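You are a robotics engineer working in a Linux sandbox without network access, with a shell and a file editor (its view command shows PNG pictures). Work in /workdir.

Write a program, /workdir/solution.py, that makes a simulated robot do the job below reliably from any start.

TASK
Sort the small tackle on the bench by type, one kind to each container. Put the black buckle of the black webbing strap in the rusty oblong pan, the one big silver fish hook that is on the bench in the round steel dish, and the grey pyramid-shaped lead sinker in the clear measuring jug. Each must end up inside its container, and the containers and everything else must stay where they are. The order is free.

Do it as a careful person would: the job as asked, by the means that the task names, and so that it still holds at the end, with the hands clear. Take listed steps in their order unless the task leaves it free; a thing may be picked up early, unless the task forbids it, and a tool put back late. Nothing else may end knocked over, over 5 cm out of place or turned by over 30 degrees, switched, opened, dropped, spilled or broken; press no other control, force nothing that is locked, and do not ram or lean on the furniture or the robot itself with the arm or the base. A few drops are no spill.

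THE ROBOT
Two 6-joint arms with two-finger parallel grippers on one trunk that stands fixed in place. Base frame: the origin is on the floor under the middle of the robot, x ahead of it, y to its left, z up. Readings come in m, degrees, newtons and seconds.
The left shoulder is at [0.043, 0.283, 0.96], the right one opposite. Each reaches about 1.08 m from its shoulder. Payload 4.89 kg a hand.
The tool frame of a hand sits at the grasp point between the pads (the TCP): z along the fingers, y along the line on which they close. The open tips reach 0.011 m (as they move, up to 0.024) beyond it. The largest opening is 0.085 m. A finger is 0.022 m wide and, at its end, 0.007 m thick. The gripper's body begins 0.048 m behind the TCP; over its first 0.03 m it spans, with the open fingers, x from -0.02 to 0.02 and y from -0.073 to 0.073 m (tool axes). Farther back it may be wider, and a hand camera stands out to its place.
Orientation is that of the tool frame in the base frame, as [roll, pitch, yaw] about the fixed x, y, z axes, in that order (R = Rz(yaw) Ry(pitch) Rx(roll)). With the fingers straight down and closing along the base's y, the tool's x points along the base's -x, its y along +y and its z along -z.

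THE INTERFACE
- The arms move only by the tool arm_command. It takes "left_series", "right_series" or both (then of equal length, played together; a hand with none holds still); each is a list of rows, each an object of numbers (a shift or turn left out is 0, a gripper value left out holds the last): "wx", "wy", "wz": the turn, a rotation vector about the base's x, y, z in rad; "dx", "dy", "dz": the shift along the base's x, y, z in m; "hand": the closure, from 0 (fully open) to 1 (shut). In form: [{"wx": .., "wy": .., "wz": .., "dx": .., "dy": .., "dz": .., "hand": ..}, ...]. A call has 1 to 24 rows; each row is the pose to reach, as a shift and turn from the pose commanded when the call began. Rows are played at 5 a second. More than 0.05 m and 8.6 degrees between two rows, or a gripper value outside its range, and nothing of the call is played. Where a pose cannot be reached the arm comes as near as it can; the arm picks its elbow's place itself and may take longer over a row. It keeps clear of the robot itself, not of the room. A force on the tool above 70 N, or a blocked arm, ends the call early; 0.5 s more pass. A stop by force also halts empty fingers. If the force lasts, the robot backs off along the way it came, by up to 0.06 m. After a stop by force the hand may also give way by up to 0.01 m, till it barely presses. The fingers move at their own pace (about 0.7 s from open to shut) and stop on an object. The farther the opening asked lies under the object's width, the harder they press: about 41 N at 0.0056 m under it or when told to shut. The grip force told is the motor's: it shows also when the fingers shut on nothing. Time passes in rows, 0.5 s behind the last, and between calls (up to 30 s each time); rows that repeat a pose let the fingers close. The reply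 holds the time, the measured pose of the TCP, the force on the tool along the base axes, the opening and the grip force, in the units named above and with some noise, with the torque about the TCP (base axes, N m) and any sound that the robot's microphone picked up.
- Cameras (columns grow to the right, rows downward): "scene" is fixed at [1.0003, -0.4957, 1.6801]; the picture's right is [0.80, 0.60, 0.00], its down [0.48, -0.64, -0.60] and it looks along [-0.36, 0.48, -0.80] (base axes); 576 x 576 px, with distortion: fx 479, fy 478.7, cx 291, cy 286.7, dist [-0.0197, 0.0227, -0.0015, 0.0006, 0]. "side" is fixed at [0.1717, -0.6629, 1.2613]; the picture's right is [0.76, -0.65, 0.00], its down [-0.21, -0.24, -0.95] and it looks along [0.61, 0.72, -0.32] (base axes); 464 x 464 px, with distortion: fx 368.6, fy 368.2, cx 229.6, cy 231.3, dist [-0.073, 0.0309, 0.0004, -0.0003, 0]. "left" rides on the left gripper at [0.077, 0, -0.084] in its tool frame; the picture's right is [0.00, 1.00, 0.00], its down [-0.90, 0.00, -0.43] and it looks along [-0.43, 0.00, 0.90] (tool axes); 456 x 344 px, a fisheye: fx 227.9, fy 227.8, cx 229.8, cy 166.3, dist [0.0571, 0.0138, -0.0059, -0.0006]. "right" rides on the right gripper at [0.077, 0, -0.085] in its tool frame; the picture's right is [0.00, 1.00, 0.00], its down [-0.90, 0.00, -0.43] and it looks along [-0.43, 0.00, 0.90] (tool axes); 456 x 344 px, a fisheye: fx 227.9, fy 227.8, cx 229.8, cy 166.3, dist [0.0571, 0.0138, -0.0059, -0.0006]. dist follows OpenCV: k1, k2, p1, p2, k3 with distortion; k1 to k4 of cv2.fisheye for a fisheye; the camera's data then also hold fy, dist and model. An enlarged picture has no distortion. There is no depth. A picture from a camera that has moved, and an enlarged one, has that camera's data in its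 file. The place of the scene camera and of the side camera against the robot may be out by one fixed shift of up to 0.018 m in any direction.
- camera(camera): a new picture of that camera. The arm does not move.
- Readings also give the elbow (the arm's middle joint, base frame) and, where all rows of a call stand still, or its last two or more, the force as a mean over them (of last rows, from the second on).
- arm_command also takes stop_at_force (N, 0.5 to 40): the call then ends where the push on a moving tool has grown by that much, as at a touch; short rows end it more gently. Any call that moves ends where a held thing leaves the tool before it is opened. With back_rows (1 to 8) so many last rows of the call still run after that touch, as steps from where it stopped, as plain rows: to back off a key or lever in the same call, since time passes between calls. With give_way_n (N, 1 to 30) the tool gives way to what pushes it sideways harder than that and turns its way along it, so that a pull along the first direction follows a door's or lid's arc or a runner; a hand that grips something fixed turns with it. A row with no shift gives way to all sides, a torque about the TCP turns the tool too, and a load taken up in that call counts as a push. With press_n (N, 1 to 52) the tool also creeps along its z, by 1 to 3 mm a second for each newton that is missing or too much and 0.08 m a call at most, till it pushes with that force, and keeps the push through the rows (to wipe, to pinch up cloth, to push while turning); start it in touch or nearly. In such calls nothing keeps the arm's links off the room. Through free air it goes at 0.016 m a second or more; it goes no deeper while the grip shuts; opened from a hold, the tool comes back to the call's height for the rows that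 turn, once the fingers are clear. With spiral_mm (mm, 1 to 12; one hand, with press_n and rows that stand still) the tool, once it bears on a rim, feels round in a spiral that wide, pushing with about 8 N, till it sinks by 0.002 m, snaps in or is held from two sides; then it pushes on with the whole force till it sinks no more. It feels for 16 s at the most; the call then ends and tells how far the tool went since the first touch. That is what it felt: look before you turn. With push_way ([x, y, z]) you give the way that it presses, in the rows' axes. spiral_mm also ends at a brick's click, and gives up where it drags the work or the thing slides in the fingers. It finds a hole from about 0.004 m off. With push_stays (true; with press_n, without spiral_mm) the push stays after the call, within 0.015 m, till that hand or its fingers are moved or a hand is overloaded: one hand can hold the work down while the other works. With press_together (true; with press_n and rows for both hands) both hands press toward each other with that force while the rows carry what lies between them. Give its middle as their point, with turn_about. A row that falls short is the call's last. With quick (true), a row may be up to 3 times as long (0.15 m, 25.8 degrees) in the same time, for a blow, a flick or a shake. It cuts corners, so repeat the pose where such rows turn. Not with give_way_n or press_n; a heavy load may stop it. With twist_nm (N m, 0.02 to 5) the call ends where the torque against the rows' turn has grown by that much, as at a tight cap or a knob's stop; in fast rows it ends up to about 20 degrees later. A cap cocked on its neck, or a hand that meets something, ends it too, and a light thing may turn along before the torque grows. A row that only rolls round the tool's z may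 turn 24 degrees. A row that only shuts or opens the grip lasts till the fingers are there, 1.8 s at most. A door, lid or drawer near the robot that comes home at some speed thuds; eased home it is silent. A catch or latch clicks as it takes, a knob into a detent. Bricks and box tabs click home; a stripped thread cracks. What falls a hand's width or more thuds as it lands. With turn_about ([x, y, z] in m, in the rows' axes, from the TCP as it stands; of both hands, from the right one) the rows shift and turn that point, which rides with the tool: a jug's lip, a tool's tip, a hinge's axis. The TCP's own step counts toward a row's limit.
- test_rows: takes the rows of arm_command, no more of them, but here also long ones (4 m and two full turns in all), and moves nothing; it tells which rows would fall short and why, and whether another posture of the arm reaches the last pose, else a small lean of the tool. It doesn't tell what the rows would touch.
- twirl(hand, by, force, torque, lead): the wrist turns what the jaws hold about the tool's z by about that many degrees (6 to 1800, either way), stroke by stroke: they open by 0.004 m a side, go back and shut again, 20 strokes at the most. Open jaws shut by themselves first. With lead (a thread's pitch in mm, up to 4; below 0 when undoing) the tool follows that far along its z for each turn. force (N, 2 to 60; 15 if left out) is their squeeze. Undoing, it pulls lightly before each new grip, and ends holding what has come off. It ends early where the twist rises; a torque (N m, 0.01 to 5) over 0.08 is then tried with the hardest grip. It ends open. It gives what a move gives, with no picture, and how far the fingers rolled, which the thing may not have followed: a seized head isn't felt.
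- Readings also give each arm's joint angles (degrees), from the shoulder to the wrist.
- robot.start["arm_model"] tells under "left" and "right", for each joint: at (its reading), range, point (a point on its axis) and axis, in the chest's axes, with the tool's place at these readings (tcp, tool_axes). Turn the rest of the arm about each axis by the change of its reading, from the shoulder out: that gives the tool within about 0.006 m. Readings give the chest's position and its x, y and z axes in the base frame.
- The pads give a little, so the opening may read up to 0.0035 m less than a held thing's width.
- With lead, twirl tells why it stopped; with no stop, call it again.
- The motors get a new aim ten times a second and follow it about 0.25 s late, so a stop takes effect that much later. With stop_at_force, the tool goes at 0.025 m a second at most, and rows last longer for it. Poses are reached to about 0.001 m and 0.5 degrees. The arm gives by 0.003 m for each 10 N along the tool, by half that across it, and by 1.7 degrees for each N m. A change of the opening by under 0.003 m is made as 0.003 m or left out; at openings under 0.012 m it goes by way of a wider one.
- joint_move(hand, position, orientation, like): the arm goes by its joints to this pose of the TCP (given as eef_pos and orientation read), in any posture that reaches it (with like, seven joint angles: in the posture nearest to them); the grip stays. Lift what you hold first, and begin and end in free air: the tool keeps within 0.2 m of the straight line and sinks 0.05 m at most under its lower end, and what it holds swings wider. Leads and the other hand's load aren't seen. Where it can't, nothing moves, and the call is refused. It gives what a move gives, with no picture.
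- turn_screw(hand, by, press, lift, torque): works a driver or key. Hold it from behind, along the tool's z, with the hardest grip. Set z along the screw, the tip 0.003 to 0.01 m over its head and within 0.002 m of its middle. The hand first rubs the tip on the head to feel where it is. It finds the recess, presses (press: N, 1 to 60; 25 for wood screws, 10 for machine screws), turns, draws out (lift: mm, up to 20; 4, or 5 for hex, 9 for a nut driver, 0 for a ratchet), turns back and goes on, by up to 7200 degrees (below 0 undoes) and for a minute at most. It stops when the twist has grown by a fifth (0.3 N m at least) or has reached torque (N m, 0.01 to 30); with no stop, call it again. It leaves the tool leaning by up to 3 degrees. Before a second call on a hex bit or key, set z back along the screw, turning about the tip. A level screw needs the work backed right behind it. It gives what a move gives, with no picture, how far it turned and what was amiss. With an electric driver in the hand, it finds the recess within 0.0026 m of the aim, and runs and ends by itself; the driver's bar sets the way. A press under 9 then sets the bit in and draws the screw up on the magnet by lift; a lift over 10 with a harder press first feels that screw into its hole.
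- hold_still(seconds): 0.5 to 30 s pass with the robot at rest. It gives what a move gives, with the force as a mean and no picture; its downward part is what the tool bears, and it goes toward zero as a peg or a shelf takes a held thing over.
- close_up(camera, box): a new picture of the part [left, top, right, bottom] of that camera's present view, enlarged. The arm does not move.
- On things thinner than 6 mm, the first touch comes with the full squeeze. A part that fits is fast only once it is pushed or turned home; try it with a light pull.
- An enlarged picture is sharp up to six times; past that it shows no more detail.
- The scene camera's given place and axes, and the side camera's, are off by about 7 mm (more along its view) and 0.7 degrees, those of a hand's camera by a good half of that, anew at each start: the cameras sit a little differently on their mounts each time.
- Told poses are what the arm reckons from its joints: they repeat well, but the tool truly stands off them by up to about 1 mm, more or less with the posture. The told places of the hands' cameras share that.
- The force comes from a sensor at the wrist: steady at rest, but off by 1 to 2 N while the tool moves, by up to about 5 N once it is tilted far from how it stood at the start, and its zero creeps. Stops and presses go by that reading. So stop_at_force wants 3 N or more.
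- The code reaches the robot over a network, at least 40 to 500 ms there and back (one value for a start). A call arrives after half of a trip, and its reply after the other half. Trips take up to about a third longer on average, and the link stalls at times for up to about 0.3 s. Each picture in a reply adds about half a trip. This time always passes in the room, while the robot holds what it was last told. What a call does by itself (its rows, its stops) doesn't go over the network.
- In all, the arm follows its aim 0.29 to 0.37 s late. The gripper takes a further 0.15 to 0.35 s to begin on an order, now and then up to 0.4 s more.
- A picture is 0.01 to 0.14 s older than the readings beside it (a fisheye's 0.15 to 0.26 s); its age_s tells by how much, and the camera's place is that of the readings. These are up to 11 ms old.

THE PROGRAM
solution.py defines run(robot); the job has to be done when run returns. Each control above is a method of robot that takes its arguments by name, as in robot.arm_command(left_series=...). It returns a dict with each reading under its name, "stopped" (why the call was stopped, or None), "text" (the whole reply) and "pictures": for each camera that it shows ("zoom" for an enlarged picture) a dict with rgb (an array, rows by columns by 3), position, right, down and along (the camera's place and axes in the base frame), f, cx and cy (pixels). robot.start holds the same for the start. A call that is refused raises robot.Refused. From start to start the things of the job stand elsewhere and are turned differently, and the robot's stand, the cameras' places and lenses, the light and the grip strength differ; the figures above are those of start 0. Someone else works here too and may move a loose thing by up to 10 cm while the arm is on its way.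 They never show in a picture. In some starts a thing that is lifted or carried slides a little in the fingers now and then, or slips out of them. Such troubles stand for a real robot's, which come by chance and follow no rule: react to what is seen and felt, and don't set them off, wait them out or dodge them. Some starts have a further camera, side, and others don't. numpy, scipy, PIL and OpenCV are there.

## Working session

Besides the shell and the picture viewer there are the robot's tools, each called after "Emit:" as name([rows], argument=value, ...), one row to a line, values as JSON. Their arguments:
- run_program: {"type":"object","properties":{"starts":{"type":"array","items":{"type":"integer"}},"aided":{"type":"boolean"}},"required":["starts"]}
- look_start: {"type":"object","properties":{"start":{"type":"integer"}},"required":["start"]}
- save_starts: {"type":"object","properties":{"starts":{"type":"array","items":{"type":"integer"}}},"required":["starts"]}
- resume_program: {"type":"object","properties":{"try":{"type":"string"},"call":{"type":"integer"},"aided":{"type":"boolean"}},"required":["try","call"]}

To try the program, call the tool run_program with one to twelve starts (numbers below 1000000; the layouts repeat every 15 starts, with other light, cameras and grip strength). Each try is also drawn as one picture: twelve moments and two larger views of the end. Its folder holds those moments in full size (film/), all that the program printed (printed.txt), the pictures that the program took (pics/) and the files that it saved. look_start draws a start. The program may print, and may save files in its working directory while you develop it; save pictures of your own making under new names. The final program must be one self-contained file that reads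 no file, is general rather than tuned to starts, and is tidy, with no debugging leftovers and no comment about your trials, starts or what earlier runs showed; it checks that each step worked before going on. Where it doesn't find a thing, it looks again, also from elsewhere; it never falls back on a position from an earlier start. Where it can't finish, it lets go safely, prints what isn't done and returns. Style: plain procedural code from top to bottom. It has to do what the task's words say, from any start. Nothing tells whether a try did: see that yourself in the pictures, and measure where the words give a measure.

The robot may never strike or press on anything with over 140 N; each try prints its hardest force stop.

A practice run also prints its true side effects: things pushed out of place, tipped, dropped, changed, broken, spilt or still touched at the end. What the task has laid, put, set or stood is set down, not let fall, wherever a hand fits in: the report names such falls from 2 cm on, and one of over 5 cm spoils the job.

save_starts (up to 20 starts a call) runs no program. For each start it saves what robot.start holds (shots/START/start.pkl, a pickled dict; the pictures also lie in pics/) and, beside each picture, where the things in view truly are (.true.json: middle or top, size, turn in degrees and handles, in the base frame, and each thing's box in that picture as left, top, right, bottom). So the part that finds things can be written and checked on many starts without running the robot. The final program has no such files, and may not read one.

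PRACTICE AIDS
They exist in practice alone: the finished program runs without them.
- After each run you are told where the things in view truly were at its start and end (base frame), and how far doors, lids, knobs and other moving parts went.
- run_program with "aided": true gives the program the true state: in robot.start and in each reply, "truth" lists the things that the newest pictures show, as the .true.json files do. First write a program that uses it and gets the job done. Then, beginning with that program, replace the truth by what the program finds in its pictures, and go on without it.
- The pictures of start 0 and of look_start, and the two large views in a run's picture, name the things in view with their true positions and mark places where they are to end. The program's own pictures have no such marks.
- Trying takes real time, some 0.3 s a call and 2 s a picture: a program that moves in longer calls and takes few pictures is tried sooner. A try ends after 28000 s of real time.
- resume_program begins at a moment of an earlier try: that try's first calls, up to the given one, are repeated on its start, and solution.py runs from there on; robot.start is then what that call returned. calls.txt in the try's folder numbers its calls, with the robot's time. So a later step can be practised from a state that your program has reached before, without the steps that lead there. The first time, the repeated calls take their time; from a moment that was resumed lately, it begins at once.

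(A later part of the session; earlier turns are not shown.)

View /workdir/tmp/sc0.png

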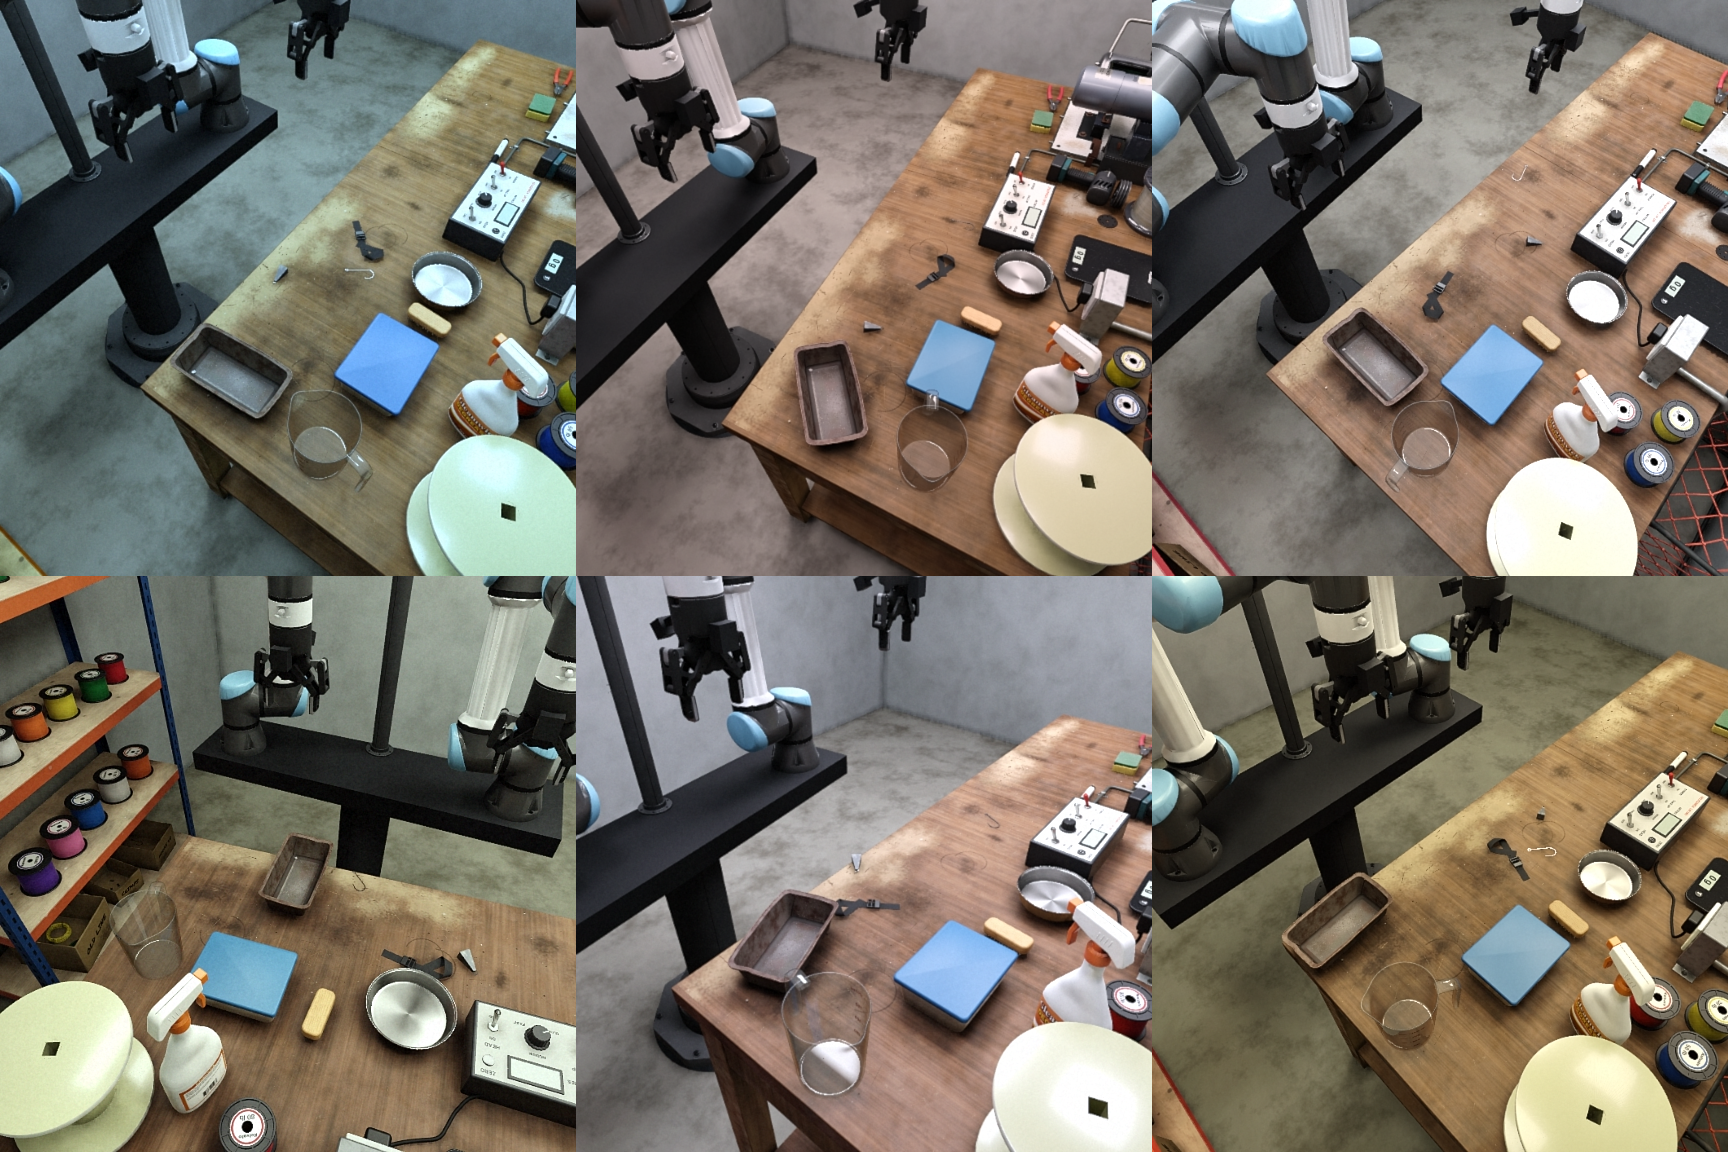

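View /workdir/tmp/sc1.png

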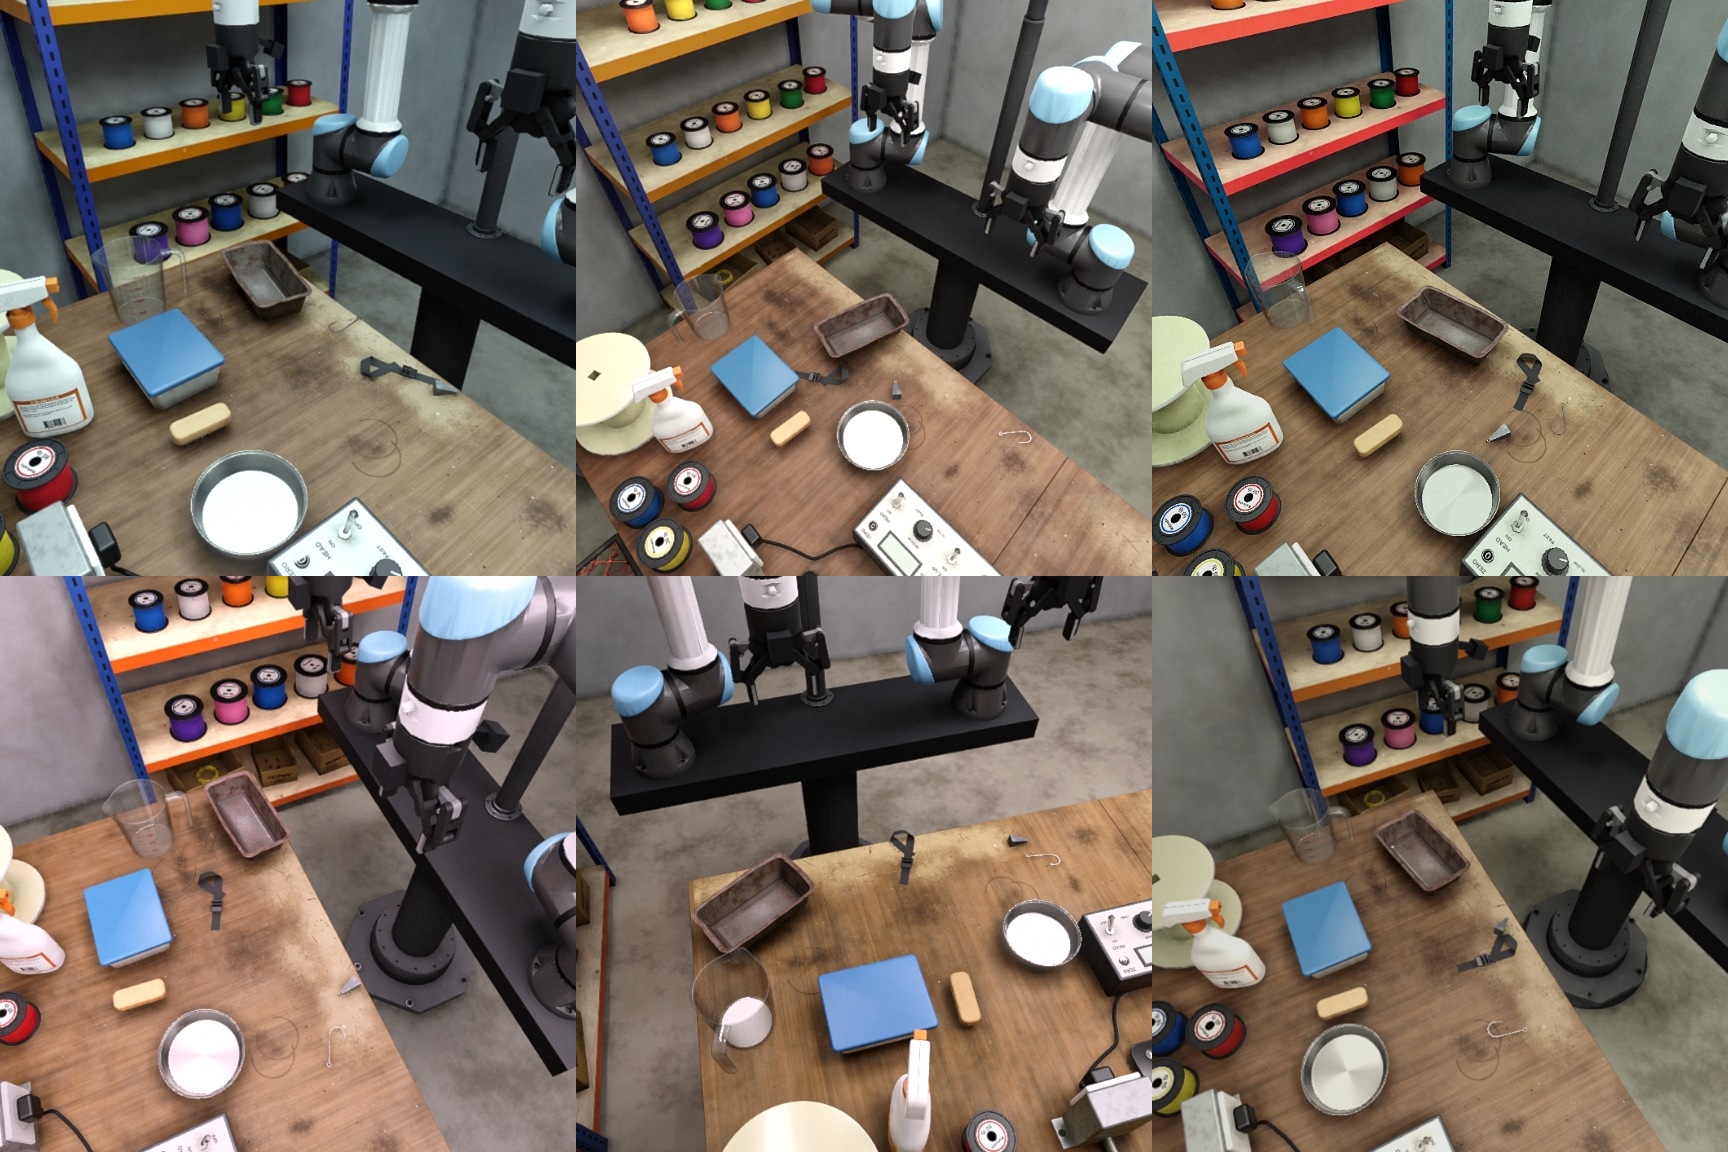

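View /workdir/tmp/sc2.png

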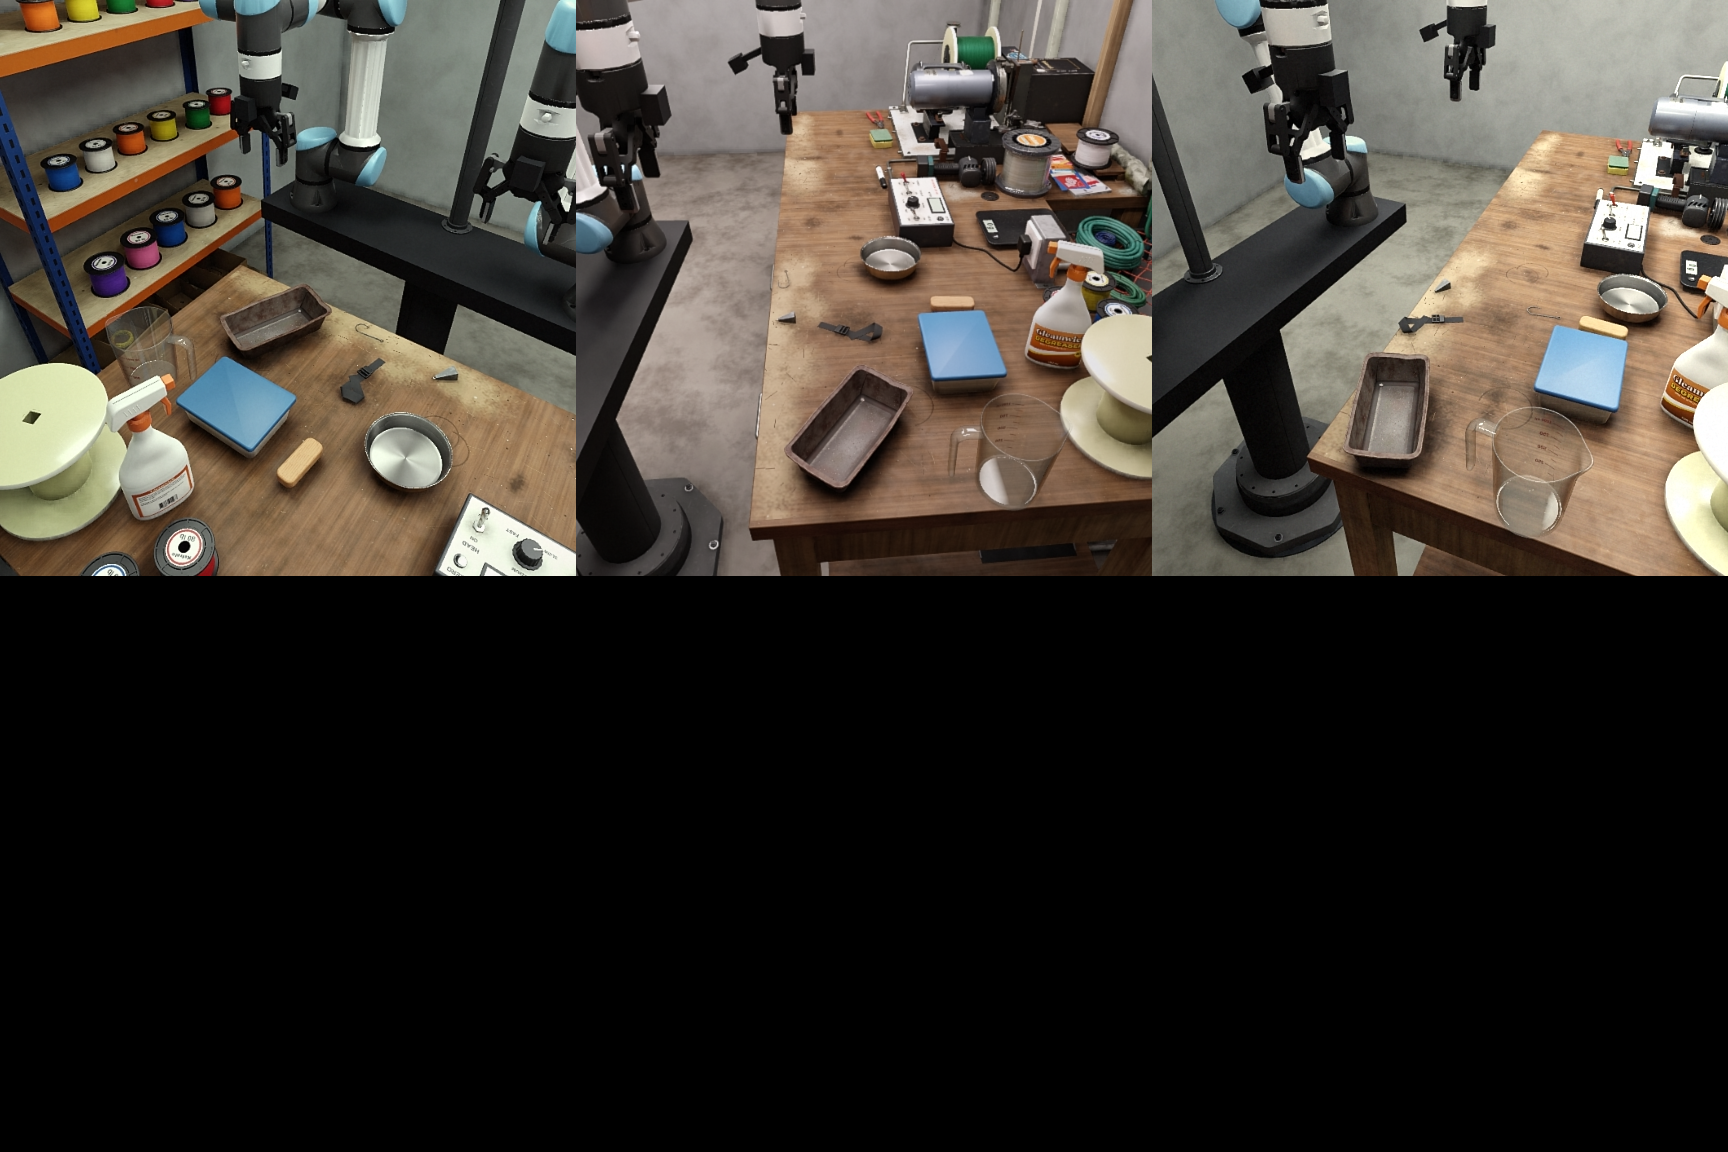

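```bash
cd /workdir; python3 -c "
import json,pickle
D={}
for i in range(20):
    s=pickle.load(open(f'shots/{i}/start.pkl','rb'))
    print(i,list(s['pictures']),s['left_eef_pos'],s['right_eef_pos'],s['pictures']['scene']['position'],s['pictures']['scene']['rgb'].shape,s['pictures']['scene']['f'])
    for t in json.load(open(f'shots/{i}/pics/000_scene.true.json'))['things']:
        D.setdefault(t['name'],[]).append((i,t))
for n,l in D.items():
    print(n)
    for i,t in l: print('  ',i,t['centre'],t.get('size'),t.get('yaw'),t.get('tilt'),t.get('foot_top_z'),t.get('top_z',''),t.get('lies_open',''))
"
```

```text
0 ['scene', 'right', 'left', 'side'] [0.5106, 0.2305, 1.2101] [0.4548, -0.1352, 1.2295] [ 1.0003 -0.4957  1.6801] (576, 576, 3) 479.0
1 ['scene', 'right', 'left', 'side'] [0.5158, 0.4019, 1.2404] [0.3805, -0.0755, 1.2522] [ 0.9462 -0.4801  1.6843] (576, 576, 3) 454.6
2 ['scene', 'right', 'left', 'side'] [0.6042, 0.4175, 1.16] [0.4628, -0.1047, 1.1929] [ 0.959  -0.4366  1.7684] (576, 576, 3) 480.2
3 ['scene', 'right', 'left', 'side'] [0.5153, 0.3764, 1.1687] [0.4694, -0.0686, 1.186] [1.2932 0.2925 1.5946] (576, 576, 3) 478.3
4 ['scene', 'right', 'left', 'side'] [0.4924, 0.2682, 1.2442] [0.4375, -0.1834, 1.2315] [ 1.0489 -0.7067  1.491 ] (576, 576, 3) 512.6
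5 ['scene', 'right', 'left', 'side'] [0.4418, 0.1722, 1.2236] [0.4546, -0.1352, 1.2309] [ 0.9952 -0.5183  1.6775] (576, 576, 3) 473.0
6 ['scene', 'right', 'left', 'side'] [0.5013, 0.3183, 1.2227] [0.5169, -0.2172, 1.1733] [1.0869 0.5833 1.4587] (576, 576, 3) 526.9
7 ['scene', 'right', 'left', 'side'] [0.4764, 0.2938, 1.2458] [0.379, -0.0817, 1.2692] [1.1097 0.483  1.8088] (576, 576, 3) 455.0
8 ['scene', 'right', 'left', 'side'] [0.5431, 0.3434, 1.1861] [0.3781, -0.0867, 1.2243] [1.1509 0.4589 1.5893] (576, 576, 3) 462.4
9 ['scene', 'right', 'left', 'side'] [0.4141, 0.2314, 1.269] [0.3673, -0.1247, 1.261] [0.6936 0.5244 1.7401] (576, 576, 3) 504.1
10 ['scene', 'right', 'left', 'side'] [0.4848, 0.2807, 1.2564] [0.4546, -0.1342, 1.2117] [ 1.1991 -0.1972  1.7276] (576, 576, 3) 551.6
11 ['scene', 'right', 'left', 'side'] [0.4933, 0.2661, 1.1629] [0.5344, -0.169, 1.1748] [0.8829 0.4476 1.6801] (576, 576, 3) 481.8
12 ['scene', 'right', 'left', 'side'] [0.4913, 0.2699, 1.1955] [0.5172, -0.2155, 1.1795] [1.2033 0.405  1.5756] (576, 576, 3) 501.8
13 ['scene', 'right', 'left', 'side'] [0.5094, 0.2353, 1.2082] [0.3627, -0.1369, 1.2643] [ 0.6362 -0.759   1.5672] (576, 576, 3) 540.5
14 ['scene', 'right', 'left', 'side'] [0.461, 0.3187, 1.2168] [0.4524, -0.1417, 1.2255] [ 0.9125 -0.6558  1.4787] (576, 576, 3) 510.3
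15 ['scene', 'right', 'left', 'side'] [0.4984, 0.2565, 1.2071] [0.5322, -0.1762, 1.1724] [1.3846 0.2222 1.4908] (576, 576, 3) 502.2
16 ['scene', 'right', 'left', 'side'] [0.4696, 0.3057, 1.1656] [0.3827, -0.0664, 1.2086] [ 1.0147 -0.4137  1.7098] (576, 576, 3) 484.7
17 ['scene', 'right', 'left', 'side'] [0.4881, 0.2755, 1.2209] [0.3817, -0.0685, 1.2097] [0.9658 0.7732 1.594 ] (576, 576, 3) 492.3
18 ['scene', 'right', 'left', 'side'] [0.4751, 0.3891, 1.2543] [0.3768, -0.0927, 1.2382] [1.0272 0.6245 1.6222] (576, 576, 3) 474.6
19 ['scene', 'right', 'left', 'side'] [0.4498, 0.1505, 1.2412] [0.4553, -0.1332, 1.196] [ 0.6693 -0.6011  1.7335] (576, 576, 3) 490.1
strap buckle
   0 [0.652, 0.255, 0.801] [0.027, 0.025, 0.005] -46.0 0 [0.799, 0.804]  
   1 [0.718, 0.26, 0.805] [0.027, 0.025, 0.005] 66.0 0 [0.803, 0.808]  
   2 [0.603, 0.046, 0.799] [0.027, 0.025, 0.005] -85.0 0 [0.797, 0.802]  
   3 [0.686, 0.279, 0.798] [0.027, 0.025, 0.005] 83.0 0 [0.796, 0.801]  
   4 [0.625, -0.022, 0.802] [0.027, 0.025, 0.005] -152.0 0 [0.799, 0.804]  
   5 [0.647, 0.112, 0.806] [0.027, 0.025, 0.005] 156.0 0 [0.803, 0.808]  
   6 [0.483, 0.208, 0.808] [0.027, 0.025, 0.005] -67.0 0 [0.805, 0.81]  
   7 [0.772, 0.022, 0.812] [0.027, 0.025, 0.005] 118.0 0 [0.809, 0.814]  
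   8 [0.633, 0.209, 0.803] [0.027, 0.025, 0.005] -166.0 0 [0.801, 0.806]  
   9 [0.643, 0.007, 0.812] [0.027, 0.025, 0.005] -111.0 0 [0.81, 0.815]  
   10 [0.532, 0.065, 0.799] [0.027, 0.025, 0.005] 155.0 0 [0.796, 0.801]  
   11 [0.609, 0.125, 0.795] [0.027, 0.025, 0.005] 166.0 0 [0.792, 0.797]  
   12 [0.571, 0.096, 0.81] [0.027, 0.025, 0.005] -9.0 0 [0.807, 0.812]  
   13 [0.6, 0.089, 0.808] [0.027, 0.025, 0.005] -25.0 0 [0.805, 0.81]  
   14 [0.507, 0.098, 0.8] [0.027, 0.025, 0.005] -150.0 0 [0.797, 0.802]  
   15 [0.652, 0.255, 0.801] [0.027, 0.025, 0.005] -46.0 0 [0.799, 0.804]  
   16 [0.718, 0.26, 0.805] [0.027, 0.025, 0.005] 66.0 0 [0.803, 0.808]  
   17 [0.603, 0.046, 0.799] [0.027, 0.025, 0.005] -85.0 0 [0.797, 0.802]  
   18 [0.686, 0.28, 0.798] [0.027, 0.025, 0.005] 83.0 0 [0.796, 0.801]  
   19 [0.625, -0.022, 0.802] [0.027, 0.025, 0.005] -152.0 0 [0.799, 0.804]  
rusty loaf pan
   0 [0.655, -0.231, 0.826] [0.222, 0.108, 0.059] -175.0 0 [0.796, 0.855]  
   1 [0.668, -0.157, 0.829] [0.224, 0.111, 0.057] 132.0 0 [0.8, 0.857]  
   2 [0.608, -0.194, 0.824] [0.223, 0.11, 0.059] 172.0 0 [0.794, 0.853]  
   3 [0.57, -0.01, 0.821] [0.227, 0.109, 0.056] -174.0 0 [0.793, 0.849]  
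   4 [0.564, -0.219, 0.825] [0.221, 0.114, 0.056] -78.0 0 [0.797, 0.853]  
   5 [0.492, -0.291, 0.829] [0.225, 0.108, 0.057] -87.0 0 [0.801, 0.858]  
   6 [0.523, -0.152, 0.832] [0.238, 0.113, 0.059] 74.0 0 [0.803, 0.862]  
   7 [0.597, 0.031, 0.836] [0.235, 0.112, 0.059] -20.0 0 [0.807, 0.866]  
   8 [0.63, 0.001, 0.828] [0.232, 0.112, 0.059] -83.0 0 [0.798, 0.857]  
   9 [0.511, -0.173, 0.835] [0.236, 0.109, 0.055] 96.0 0 [0.807, 0.863]  
   10 [0.578, -0.258, 0.823] [0.224, 0.117, 0.058] -62.0 0 [0.794, 0.852]  
   11 [0.589, -0.157, 0.819] [0.223, 0.116, 0.057] -84.0 0 [0.79, 0.847]  
   12 [0.598, -0.123, 0.834] [0.232, 0.112, 0.058] 161.0 0 [0.805, 0.863]  
   13 [0.623, -0.188, 0.831] [0.232, 0.113, 0.057] 57.0 0 [0.803, 0.86]  
   14 [0.562, -0.182, 0.822] [0.226, 0.111, 0.056] 114.0 0 [0.795, 0.85]  
   15 [0.655, -0.231, 0.826] [0.222, 0.108, 0.059] -175.0 0 [0.796, 0.855]  
   16 [0.668, -0.157, 0.829] [0.224, 0.111, 0.057] 132.0 0 [0.8, 0.857]  
   17 [0.608, -0.194, 0.824] [0.223, 0.11, 0.059] 172.0 0 [0.794, 0.853]  
   18 [0.57, -0.01, 0.821] [0.227, 0.109, 0.056] -174.0 0 [0.793, 0.849]  
   19 [0.564, -0.219, 0.825] [0.221, 0.114, 0.056] -78.0 0 [0.797, 0.853]  
big fishing hook
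   0 [0.713, 0.153, 0.798] [0.071, 0.034, 0.005] -143.0 0 [0.795, 0.801]  
   1 [0.709, 0.481, 0.802] [0.074, 0.035, 0.006] -166.0 0 [0.799, 0.805]  
   2 [0.559, 0.488, 0.796] [0.073, 0.035, 0.006] 104.0 0 [0.794, 0.799]  
   3 [0.507, 0.113, 0.795] [0.071, 0.033, 0.005] -133.0 0 [0.793, 0.798]  
   4 [0.702, 0.422, 0.799] [0.075, 0.036, 0.006] 149.0 0 [0.796, 0.802]  
   5 [0.672, 0.181, 0.803] [0.072, 0.034, 0.005] -130.0 0 [0.8, 0.806]  
   6 [0.468, 0.034, 0.805] [0.08, 0.038, 0.006] -175.0 0 [0.802, 0.808]  
   7 [0.58, 0.482, 0.809] [0.076, 0.036, 0.006] -43.0 0 [0.806, 0.812]  
   8 [0.649, 0.292, 0.801] [0.076, 0.036, 0.006] -142.0 0 [0.798, 0.803]  
   9 [0.531, 0.362, 0.81] [0.077, 0.036, 0.006] 64.0 0 [0.807, 0.812]  
   10 [0.6, 0.351, 0.796] [0.075, 0.036, 0.006] -103.0 0 [0.793, 0.799]  
   11 [0.645, 0.262, 0.792] [0.079, 0.037, 0.006] 162.0 0 [0.789, 0.795]  
   12 [0.464, 0.041, 0.807] [0.079, 0.037, 0.006] 99.0 0 [0.804, 0.81]  
   13 [0.457, 0.27, 0.805] [0.072, 0.034, 0.005] 104.0 0 [0.802, 0.807]  
   14 [0.703, 0.223, 0.797] [0.079, 0.037, 0.006] 14.0 0 [0.794, 0.8]  
   15 [0.713, 0.153, 0.798] [0.071, 0.034, 0.005] -143.0 0 [0.795, 0.801]  
   16 [0.709, 0.481, 0.802] [0.074, 0.035, 0.006] -166.0 0 [0.799, 0.805]  
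   17 [0.559, 0.488, 0.796] [0.073, 0.035, 0.006] 104.0 0 [0.794, 0.799]  
   18 [0.507, 0.113, 0.795] [0.071, 0.033, 0.005] -133.0 0 [0.793, 0.798]  
   19 [0.702, 0.422, 0.799] [0.075, 0.036, 0.006] 149.0 0 [0.796, 0.802]  
steel parts dish
   0 [0.888, 0.227, 0.819] [0.153, 0.149, 0.045] 180.0 0 [0.796, 0.841]  
   1 [0.915, 0.358, 0.821] [0.145, 0.141, 0.041] -88.0 0 [0.8, 0.841]  
   2 [0.922, 0.225, 0.814] [0.139, 0.135, 0.039] 84.0 0 [0.794, 0.833]  
   3 [0.801, 0.307, 0.813] [0.159, 0.155, 0.039] -178.0 0 [0.793, 0.833]  
   4 [0.933, 0.179, 0.819] [0.15, 0.147, 0.044] 107.0 0 [0.797, 0.841]  
   5 [0.835, 0.202, 0.823] [0.14, 0.137, 0.044] 90.0 0 [0.801, 0.845]  
   6 [0.862, 0.244, 0.825] [0.151, 0.148, 0.044] -8.0 0 [0.803, 0.847]  
   7 [0.798, 0.238, 0.827] [0.16, 0.156, 0.039] 3.0 0 [0.807, 0.846]  
   8 [0.899, 0.25, 0.82] [0.139, 0.135, 0.044] -93.0 0 [0.798, 0.842]  
   9 [0.755, 0.289, 0.828] [0.148, 0.145, 0.04] 156.0 0 [0.807, 0.848]  
   10 [0.781, 0.248, 0.815] [0.142, 0.139, 0.042] 164.0 0 [0.794, 0.836]  
   11 [0.934, 0.179, 0.81] [0.151, 0.147, 0.039] -6.0 0 [0.79, 0.829]  
   12 [0.702, 0.259, 0.827] [0.147, 0.143, 0.044] -162.0 0 [0.805, 0.849]  
   13 [0.714, 0.313, 0.825] [0.146, 0.142, 0.045] 26.0 0 [0.803, 0.848]  
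   14 [0.864, 0.32, 0.816] [0.146, 0.142, 0.043] 4.0 0 [0.795, 0.838]  
   15 [0.888, 0.227, 0.819] [0.153, 0.149, 0.045] 180.0 0 [0.796, 0.841]  
   16 [0.915, 0.358, 0.821] [0.145, 0.141, 0.041] -88.0 0 [0.8, 0.841]  
   17 [0.922, 0.225, 0.814] [0.139, 0.135, 0.039] 84.0 0 [0.794, 0.833]  
   18 [0.801, 0.307, 0.813] [0.159, 0.155, 0.039] -178.0 0 [0.793, 0.833]  
   19 [0.933, 0.179, 0.819] [0.15, 0.147, 0.044] 107.0 0 [0.797, 0.841]  
small lead pyramid sinker
   0 [0.569, 0.031, 0.806] [0.021, 0.052, 0.025] 6.0 4 [0.792, 0.82]  
   1 [0.661, 0.047, 0.81] [0.02, 0.05, 0.024] 118.0 4 [0.796, 0.823]  
   2 [0.722, 0.298, 0.803] [0.019, 0.049, 0.023] 120.0 4 [0.79, 0.817]  
   3 [0.644, 0.394, 0.804] [0.022, 0.055, 0.026] 132.0 4 [0.788, 0.819]  
   4 [0.522, 0.069, 0.807] [0.022, 0.054, 0.026] 34.0 4 [0.792, 0.822]  
   5 [0.594, 0.288, 0.81] [0.019, 0.048, 0.023] -156.0 4 [0.797, 0.823]  
   6 [0.47, 0.281, 0.812] [0.019, 0.048, 0.023] -139.0 4 [0.798, 0.825]  
   7 [0.663, 0.198, 0.817] [0.022, 0.055, 0.026] -47.0 4 [0.802, 0.832]  
   8 [0.761, 0.229, 0.808] [0.02, 0.051, 0.024] 69.0 4 [0.794, 0.822]  
   9 [0.465, 0.272, 0.817] [0.021, 0.052, 0.025] 104.0 4 [0.803, 0.831]  
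   10 [0.542, 0.321, 0.803] [0.02, 0.05, 0.024] 172.0 4 [0.79, 0.817]  
   11 [0.525, 0.08, 0.8] [0.02, 0.051, 0.024] -61.0 5 [0.786, 0.814]  
   12 [0.483, 0.227, 0.815] [0.022, 0.055, 0.026] 50.0 4 [0.8, 0.83]  
   13 [0.477, 0.122, 0.812] [0.019, 0.047, 0.023] -86.0 4 [0.799, 0.825]  
   14 [0.461, 0.199, 0.804] [0.02, 0.05, 0.024] -22.0 4 [0.79, 0.818]  
   15 [0.569, 0.031, 0.806] [0.021, 0.052, 0.025] 6.0 4 [0.792, 0.82]  
   16 [0.661, 0.047, 0.81] [0.02, 0.05, 0.024] 118.0 4 [0.796, 0.823]  
   17 [0.722, 0.297, 0.803] [0.019, 0.049, 0.023] 120.0 4 [0.79, 0.817]  
   18 [0.643, 0.393, 0.804] [0.022, 0.055, 0.026] 132.0 4 [0.788, 0.819]  
   19 [0.522, 0.069, 0.807] [0.022, 0.054, 0.026] 34.0 4 [0.792, 0.822]  
measuring jug
   0 [0.889, -0.248, 0.869] [0.173, 0.12, 0.145] -11.0 0 [0.796, 0.941]  
   1 [0.892, -0.168, 0.873] [0.173, 0.12, 0.145] 113.0 0 [0.8, 0.945]  
   2 [0.808, -0.294, 0.867] [0.173, 0.12, 0.145] -91.0 0 [0.794, 0.939]  
   3 [0.864, -0.192, 0.866] [0.173, 0.12, 0.145] -160.0 0 [0.793, 0.938]  
   4 [0.754, -0.364, 0.87] [0.173, 0.12, 0.145] 160.0 0 [0.797, 0.942]  
   5 [0.747, -0.325, 0.873] [0.173, 0.12, 0.145] 60.0 0 [0.801, 0.946]  
   6 [0.745, -0.256, 0.875] [0.173, 0.12, 0.145] 156.0 0 [0.803, 0.948]  
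   7 [0.856, -0.299, 0.879] [0.173, 0.12, 0.145] 5.0 0 [0.807, 0.952]  
   8 [0.835, -0.32, 0.871] [0.173, 0.12, 0.145] 96.0 0 [0.798, 0.943]  
   9 [0.713, -0.209, 0.88] [0.173, 0.12, 0.145] 175.0 0 [0.807, 0.952]  
   10 [0.808, -0.317, 0.866] [0.173, 0.12, 0.145] -20.0 0 [0.794, 0.939]  
   11 [0.774, -0.321, 0.863] [0.173, 0.12, 0.145] 151.0 0 [0.79, 0.935]  
   12 [0.85, -0.219, 0.877] [0.173, 0.12, 0.145] 114.0 0 [0.805, 0.95]  
   13 [0.857, -0.271, 0.875] [0.173, 0.12, 0.145] -178.0 0 [0.803, 0.948]  
   14 [0.806, -0.226, 0.867] [0.173, 0.12, 0.145] 179.0 0 [0.795, 0.94]  
   15 [0.889, -0.248, 0.869] [0.173, 0.12, 0.145] -11.0 0 [0.796, 0.941]  
   16 [0.892, -0.168, 0.873] [0.173, 0.12, 0.145] 113.0 0 [0.8, 0.945]  
   17 [0.808, -0.294, 0.867] [0.173, 0.12, 0.145] -91.0 0 [0.794, 0.939]  
   18 [0.864, -0.192, 0.866] [0.173, 0.12, 0.145] -160.0 0 [0.793, 0.938]  
   19 [0.754, -0.364, 0.87] [0.173, 0.12, 0.145] 160.0 0 [0.797, 0.942]  
black webbing strap
   0 [0.68, 0.238, 0.8] None None None None 0.814 0.88
   2 [0.615, 0.015, 0.798] None None None None 0.812 0.88
   3 [0.681, 0.312, 0.797] None None None None 0.811 0.88
   6 [0.504, 0.183, 0.806] None None None None 0.821 0.88
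   8 [0.605, 0.193, 0.802] None None None None 0.816 0.88
   11 [0.578, 0.124, 0.793] None None None None 0.804 0.87
   12 [0.604, 0.1, 0.808] None None None None 0.823 0.88
   13 [0.633, 0.083, 0.806] None None None None 0.82 0.88
   15 [0.68, 0.238, 0.8] None None None None 0.814 0.88
   16 [0.723, 0.293, 0.804] None None None None 0.818 0.88
   19 [0.601, -0.044, 0.801] None None None None 0.815 0.89
drive head switch
   2 [0.843, 0.36, 0.885] None None None None  
   3 [0.799, 0.438, 0.884] None None None None  
   12 [0.764, 0.407, 0.895] None None None None  
take-up switch
   2 [0.856, 0.494, 0.885] None None None None  
   3 [0.786, 0.573, 0.884] None None None None  
speed dial
   2 [0.858, 0.427, 0.876] None None None None  
   3 [0.801, 0.507, 0.875] None None None None  
power switch
   2 [0.861, 0.554, 0.885] None None None None  
counter zero key
   2 [0.911, 0.349, 0.866] None None None None  
blue tub lid
   6 [0.805, -0.071, 0.86] [0.178, 0.138, 0.01] -94.0 0 [0.855, 0.865]  
```

```bash
cd /workdir; cat > solution.py <<'EOF'
import numpy as np, pickle, json
from scipy.spatial.transform import Rotation as Rot

DOWN = np.diag([-1.0, 1.0, -1.0])
def rz(a): return Rot.from_euler('z', a, degrees=True).as_matrix()

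def run(robot):
    st = robot.start
    print(st.keys())
    print(st['truth'])
    pose = {h: (np.array(st[h+'_eef_pos']), Rot.from_euler('xyz', st[h+'_orientation'], degrees=True).as_matrix()) for h in ('left','right')}
    log = []
    def keep(name, r):
        log.append((name, r)); return r
    def move(h, p, R, grip=None, **kw):
        p0, R0 = pose[h]
        d = np.array(p) - p0; w = Rot.from_matrix(R @ R0.T).as_rotvec()
        n = max(1, int(np.ceil(max(np.linalg.norm(d)/0.04, np.degrees(np.linalg.norm(w))/8))))
        rows = []
        for i in range(1, n+1):
            t = i/n
            row = dict(zip(('dx','dy','dz','wx','wy','wz'), map(float, np.r_[d*t, w*t])))
            if grip is not None: row['hand'] = grip
            rows.append(row)
        r = robot.arm_command(**{h+'_series': rows}, **kw)
        pose[h] = (np.array(p), R)
        print(r['text'], list(r['pictures']))
        return r
    T = {t['name']: t for t in st['truth']}
    def proj(pic, p):
        d = np.array(p) - pic['position']
        x, y, z = d@pic['right'], d@pic['down'], d@pic['along']
        if pic.get('model') == 'fisheye':
            r = np.hypot(x, y); th = np.arctan2(r, z); k = pic['dist']
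            td = th*(1+k[0]*th**2+k[1]*th**4+k[2]*th**6+k[3]*th**8)
            return pic['cx']+pic['f']*td*x/r, pic['cy']+pic['f']*td*y/r
        return pic['cx']+pic['f']*x/z, pic['cy']+pic['f']*y/z
    def zoom(cam, pic, p, half):
        u, v = proj(pic, p)
        H, W = pic['rgb'].shape[:2]
        u = np.clip(u, half, W-half); v = np.clip(v, half, H-half)
        r = robot.close_up(camera=cam, box=[int(u-half), int(v-half), int(u+half), int(v+half)])
        z = r['pictures']['zoom']
        print(r['text'], {a: (b if a != 'rgb' else b.shape) for a, b in z.items()}, list(r.keys()))
        return r
    for n in ('strap buckle', 'big fishing hook', 'small lead pyramid sinker'):
        keep('scene '+n, zoom('scene', st['pictures']['scene'], T[n]['centre'], 48))
    keep('side grip', zoom('side', st['pictures']['side'], pose['right'][0]+[0,0,0.06], 80))
    # left hand looking straight down
    tilt = Rot.from_euler('y', 25.5, degrees=True).as_matrix()
    keep('m', move('right', [0.5, -0.35, 1.2], DOWN, 0.8))
    for n in ('strap buckle', 'big fishing hook', 'small lead pyramid sinker'):
        c = np.array(T[n]['centre'])
        keep('m', move('left', c+[0,0,0.12], DOWN))
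        r = keep('left '+n, robot.camera(camera='left'))
        keep('leftz '+n, zoom('left', r['pictures']['left'], c, 60))
    keep('m', move('left', [0.6, 0.3, 1.1], DOWN))
    c = np.array(T['measuring jug']['centre'])
    keep('m', move('right', c+[-0.05,0,0.25], DOWN))
    r = keep('right jug', robot.camera(camera='right'))
    keep('rightz jug', zoom('right', r['pictures']['right'], c, 80))
    keep('side grip', zoom('side', st['pictures']['side'], pose['right'][0]+[0,0,0.06], 60))
    keep('m', move('right', pose['right'][0], rz(-50)@DOWN))
    keep('side grip', zoom('side', st['pictures']['side'], pose['right'][0]+[0,0,0.06], 60))
    keep('m', move('right', pose['right'][0], rz(40)@DOWN))
    keep('side grip', zoom('side', st['pictures']['side'], pose['right'][0]+[0,0,0.06], 60))
    pickle.dump(log, open('log.pkl', 'wb'))
EOF
```

```text
(no output)
```

Emit:
run_program(starts=[0], aided=true)

```text
start 0: the program ran to its end; ended at 30 s after 23 calls; force stops 0; side effects: none; picture: runs/002_start0/film.png
truly, at the start (base frame, m): strap buckle middle [0.652, 0.255, 0.801], turned -46.0 degrees; rusty loaf pan middle [0.655, -0.231, 0.826], turned -175.0 degrees; big fishing hook middle [0.713, 0.153, 0.798], turned -143.0 degrees; steel parts dish middle [0.888, 0.227, 0.819], turned 180.0 degrees; small lead pyramid sinker middle [0.569, 0.031, 0.806], turned 6.0 degrees; measuring jug middle [0.889, -0.248, 0.869], turned -11.0 degrees; black webbing strap middle [0.68, 0.238, 0.8], its own corners [[0.621, 0.3, 0.797], [0.608, 0.287, 0.797], [0.657, 0.237, 0.798], [0.661, 0.219, 0.798]], 88% lying open
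truly, at the end (base frame, m): strap buckle middle [0.652, 0.255, 0.801], turned -46.0 degrees; rusty loaf pan middle [0.655, -0.231, 0.826], turned -175.0 degrees; big fishing hook middle [0.713, 0.153, 0.798], turned -143.0 degrees; steel parts dish middle [0.888, 0.227, 0.819], turned 180.0 degrees; small lead pyramid sinker middle [0.569, 0.031, 0.806], turned 6.0 degrees; measuring jug middle [0.889, -0.248, 0.869], turned -11.0 degrees; black webbing strap middle [0.68, 0.238, 0.8], its own corners [[0.621, 0.3, 0.797], [0.608, 0.287, 0.797], [0.657, 0.237, 0.798], [0.661, 0.219, 0.798]], 88% lying open; degreaser bottle trigger middle [1.043, -0.022, 1.021], turned to -0.0 degrees (shut 0.0, open 20.0); blue tub lid middle [0.887, -0.037, 0.853], turned -89.0 degrees; drive head switch middle [0.854, 0.403, 0.887], turned to -0.0 degrees (shut 0.0, open 48.0); white rinse tub middle [0.887, -0.037, 0.826], turned -89.0 degrees; speed dial middle [0.861, 0.471, 0.878], turned to 0.0 degrees (shut 0.0, open 240.0); degreaser bottle middle [1.077, -0.034, 0.931], turned -19.0 degrees; empty bulk spool middle [1.155, -0.202, 0.879], turned -69.0 degrees; take-up switch middle [0.852, 0.538, 0.887], turned to -0.0 degrees (shut 0.0, open 48.0); counter zero key middle [0.922, 0.399, 0.868], slid to -0.0 (shut 0.0, open 0.002)
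truly, parts that move: drive head switch turns from 0 (shut) to 48 (open) degrees: -0 at the start, -0 to -0 on the way, -0 at the end; tool drawer slides from 0 (shut) to 320 (open) mm: 0 at the start, 0 to 0 on the way, 0 at the end; speed dial turns from 0 (shut) to 240 (open) degrees: 0 at the start, 0 to 0 on the way, 0 at the end; counter zero key slides from 0 (shut) to 2 (open) mm: -0 at the start, -0 to -0 on the way, -0 at the end; take-up switch turns from 0 (shut) to 48 (open) degrees: -0 at the start, -0 to -0 on the way, -0 at the end; tackle drawer slides from 0 (shut) to 320 (open) mm: 0 at the start, 0 to 0 on the way, 0 at the end; power switch turns from 0 (shut) to 48 (open) degrees: -0 at the start, -0 to -0 on the way, -0 at the end; degreaser bottle trigger turns from 0 (shut) to 20 (open) degrees: -0 at the start, -0 to -0 on the way, -0 at the end
3177]), 'f': 1373.6, 'cx': -225.7, 'cy': 538.4, 'age_s': 0.123, 'rgb': (464, 464, 3)} ['stopped', 'text', '3.73 times; it has an f, cx and cy of its own', 'truth', 'pictures']
clock: 25.0
left_eef_pos: [0.6007, 0.3, 1.0997]
left_orientation: [-180.0, 0.0, -180.0]
left_ft_force: [-0.3, 0.2, 0.4]
left_moment: [-0.04, -0.04, 0.01]
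left_finger_gap: 0.0852
left_gripper_force: 0.1
left_joint angles: [-1.5, 6.4, 0.0, 89.6, 96.0, 90.0, -1.5]
left_elbow: [0.1081, 0.4142, 1.382]
right_eef_pos: [0.8391, -0.2475, 1.1188]
right_orientation: [180.0, 0.0, 130.0]
right_ft_force: [0.2, 0.2, 0.4]
right_moment: [-0.04, 0.02, 0.0]
right_finger_gap: 0.0168
right_gripper_force: 0.1
right_joint angles: [2.8, 46.9, 0.0, 26.8, 73.7, 90.0, 52.8]
right_elbow: [0.369, -0.398, 1.2511]
right joints allow a turn about the tool's z of: [120.0, -220.0]
chest position: [0.0001, -0.0001, 0.9601]
chest axes: [[1.0, 0.0, 0.0], [0.0, 1.0, 0.0], [0.0, 0.0, 1.0]] []
3.73 times; it has an f, cx and cy of its own {'position': array([ 0.1717, -0.6629,  1.2613]), 'right': array([ 0.7627, -0.6468,  0.    ]), 'down': array([-0.2055, -0.2423, -0.9482]), 'along': array([ 0.6133,  0.7231, -0.3177]), 'f': 1373.6, 'cx': -225.7, 'cy': 538.4, 'age_s': 0.132, 'rgb': (464, 464, 3)} ['stopped', 'text', '3.73 times; it has an f, cx and cy of its own', 'truth', 'pictures']
clock: 28.9
left_eef_pos: [0.6007, 0.3, 1.0997]
left_orientation: [-180.0, 0.0, -180.0]
left_ft_force: [-0.2, 0.2, 0.2]
left_moment: [-0.04, -0.03, 0.0]
left_finger_gap: 0.0852
left_gripper_force: 0.0
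left_joint angles: [-1.5, 6.4, 0.0, 89.6, 96.0, 90.0, -1.5]
left_elbow: [0.107, 0.4139, 1.382]
right_eef_pos: [0.8391, -0.2476, 1.1188]
right_orientation: [179.9, 0.0, -140.0]
right_ft_force: [0.4, 0.5, 0.2]
right_moment: [-0.08, 0.05, -0.02]
right_finger_gap: 0.0168
right_gripper_force: 0.1
right_joint angles: [2.8, 47.0, 0.0, 26.6, 73.5, 89.9, -37.2]
right_elbow: [0.37, -0.3981, 1.25]
right joints allow a turn about the tool's z of: [210.0, -130.0]
chest position: [0.0001, -0.0001, 0.9601]
chest axes: [[1.0, 0.0, 0.0], [0.0, 1.0, 0.0], [0.0, 0.0, 1.0]] []
3.73 times; it has an f, cx and cy of its own {'position': array([ 0.1717, -0.6629,  1.2613]), 'right': array([ 0.7627, -0.6468,  0.    ]), 'down': array([-0.2055, -0.2423, -0.9482]), 'along': array([ 0.6133,  0.7231, -0.3177]), 'f': 1373.6, 'cx': -225.7, 'cy': 538.4, 'age_s': 0.117, 'rgb': (464, 464, 3)} ['stopped', 'text', '3.73 times; it has an f, cx and cy of its own', 'truth', 'pictures']
```

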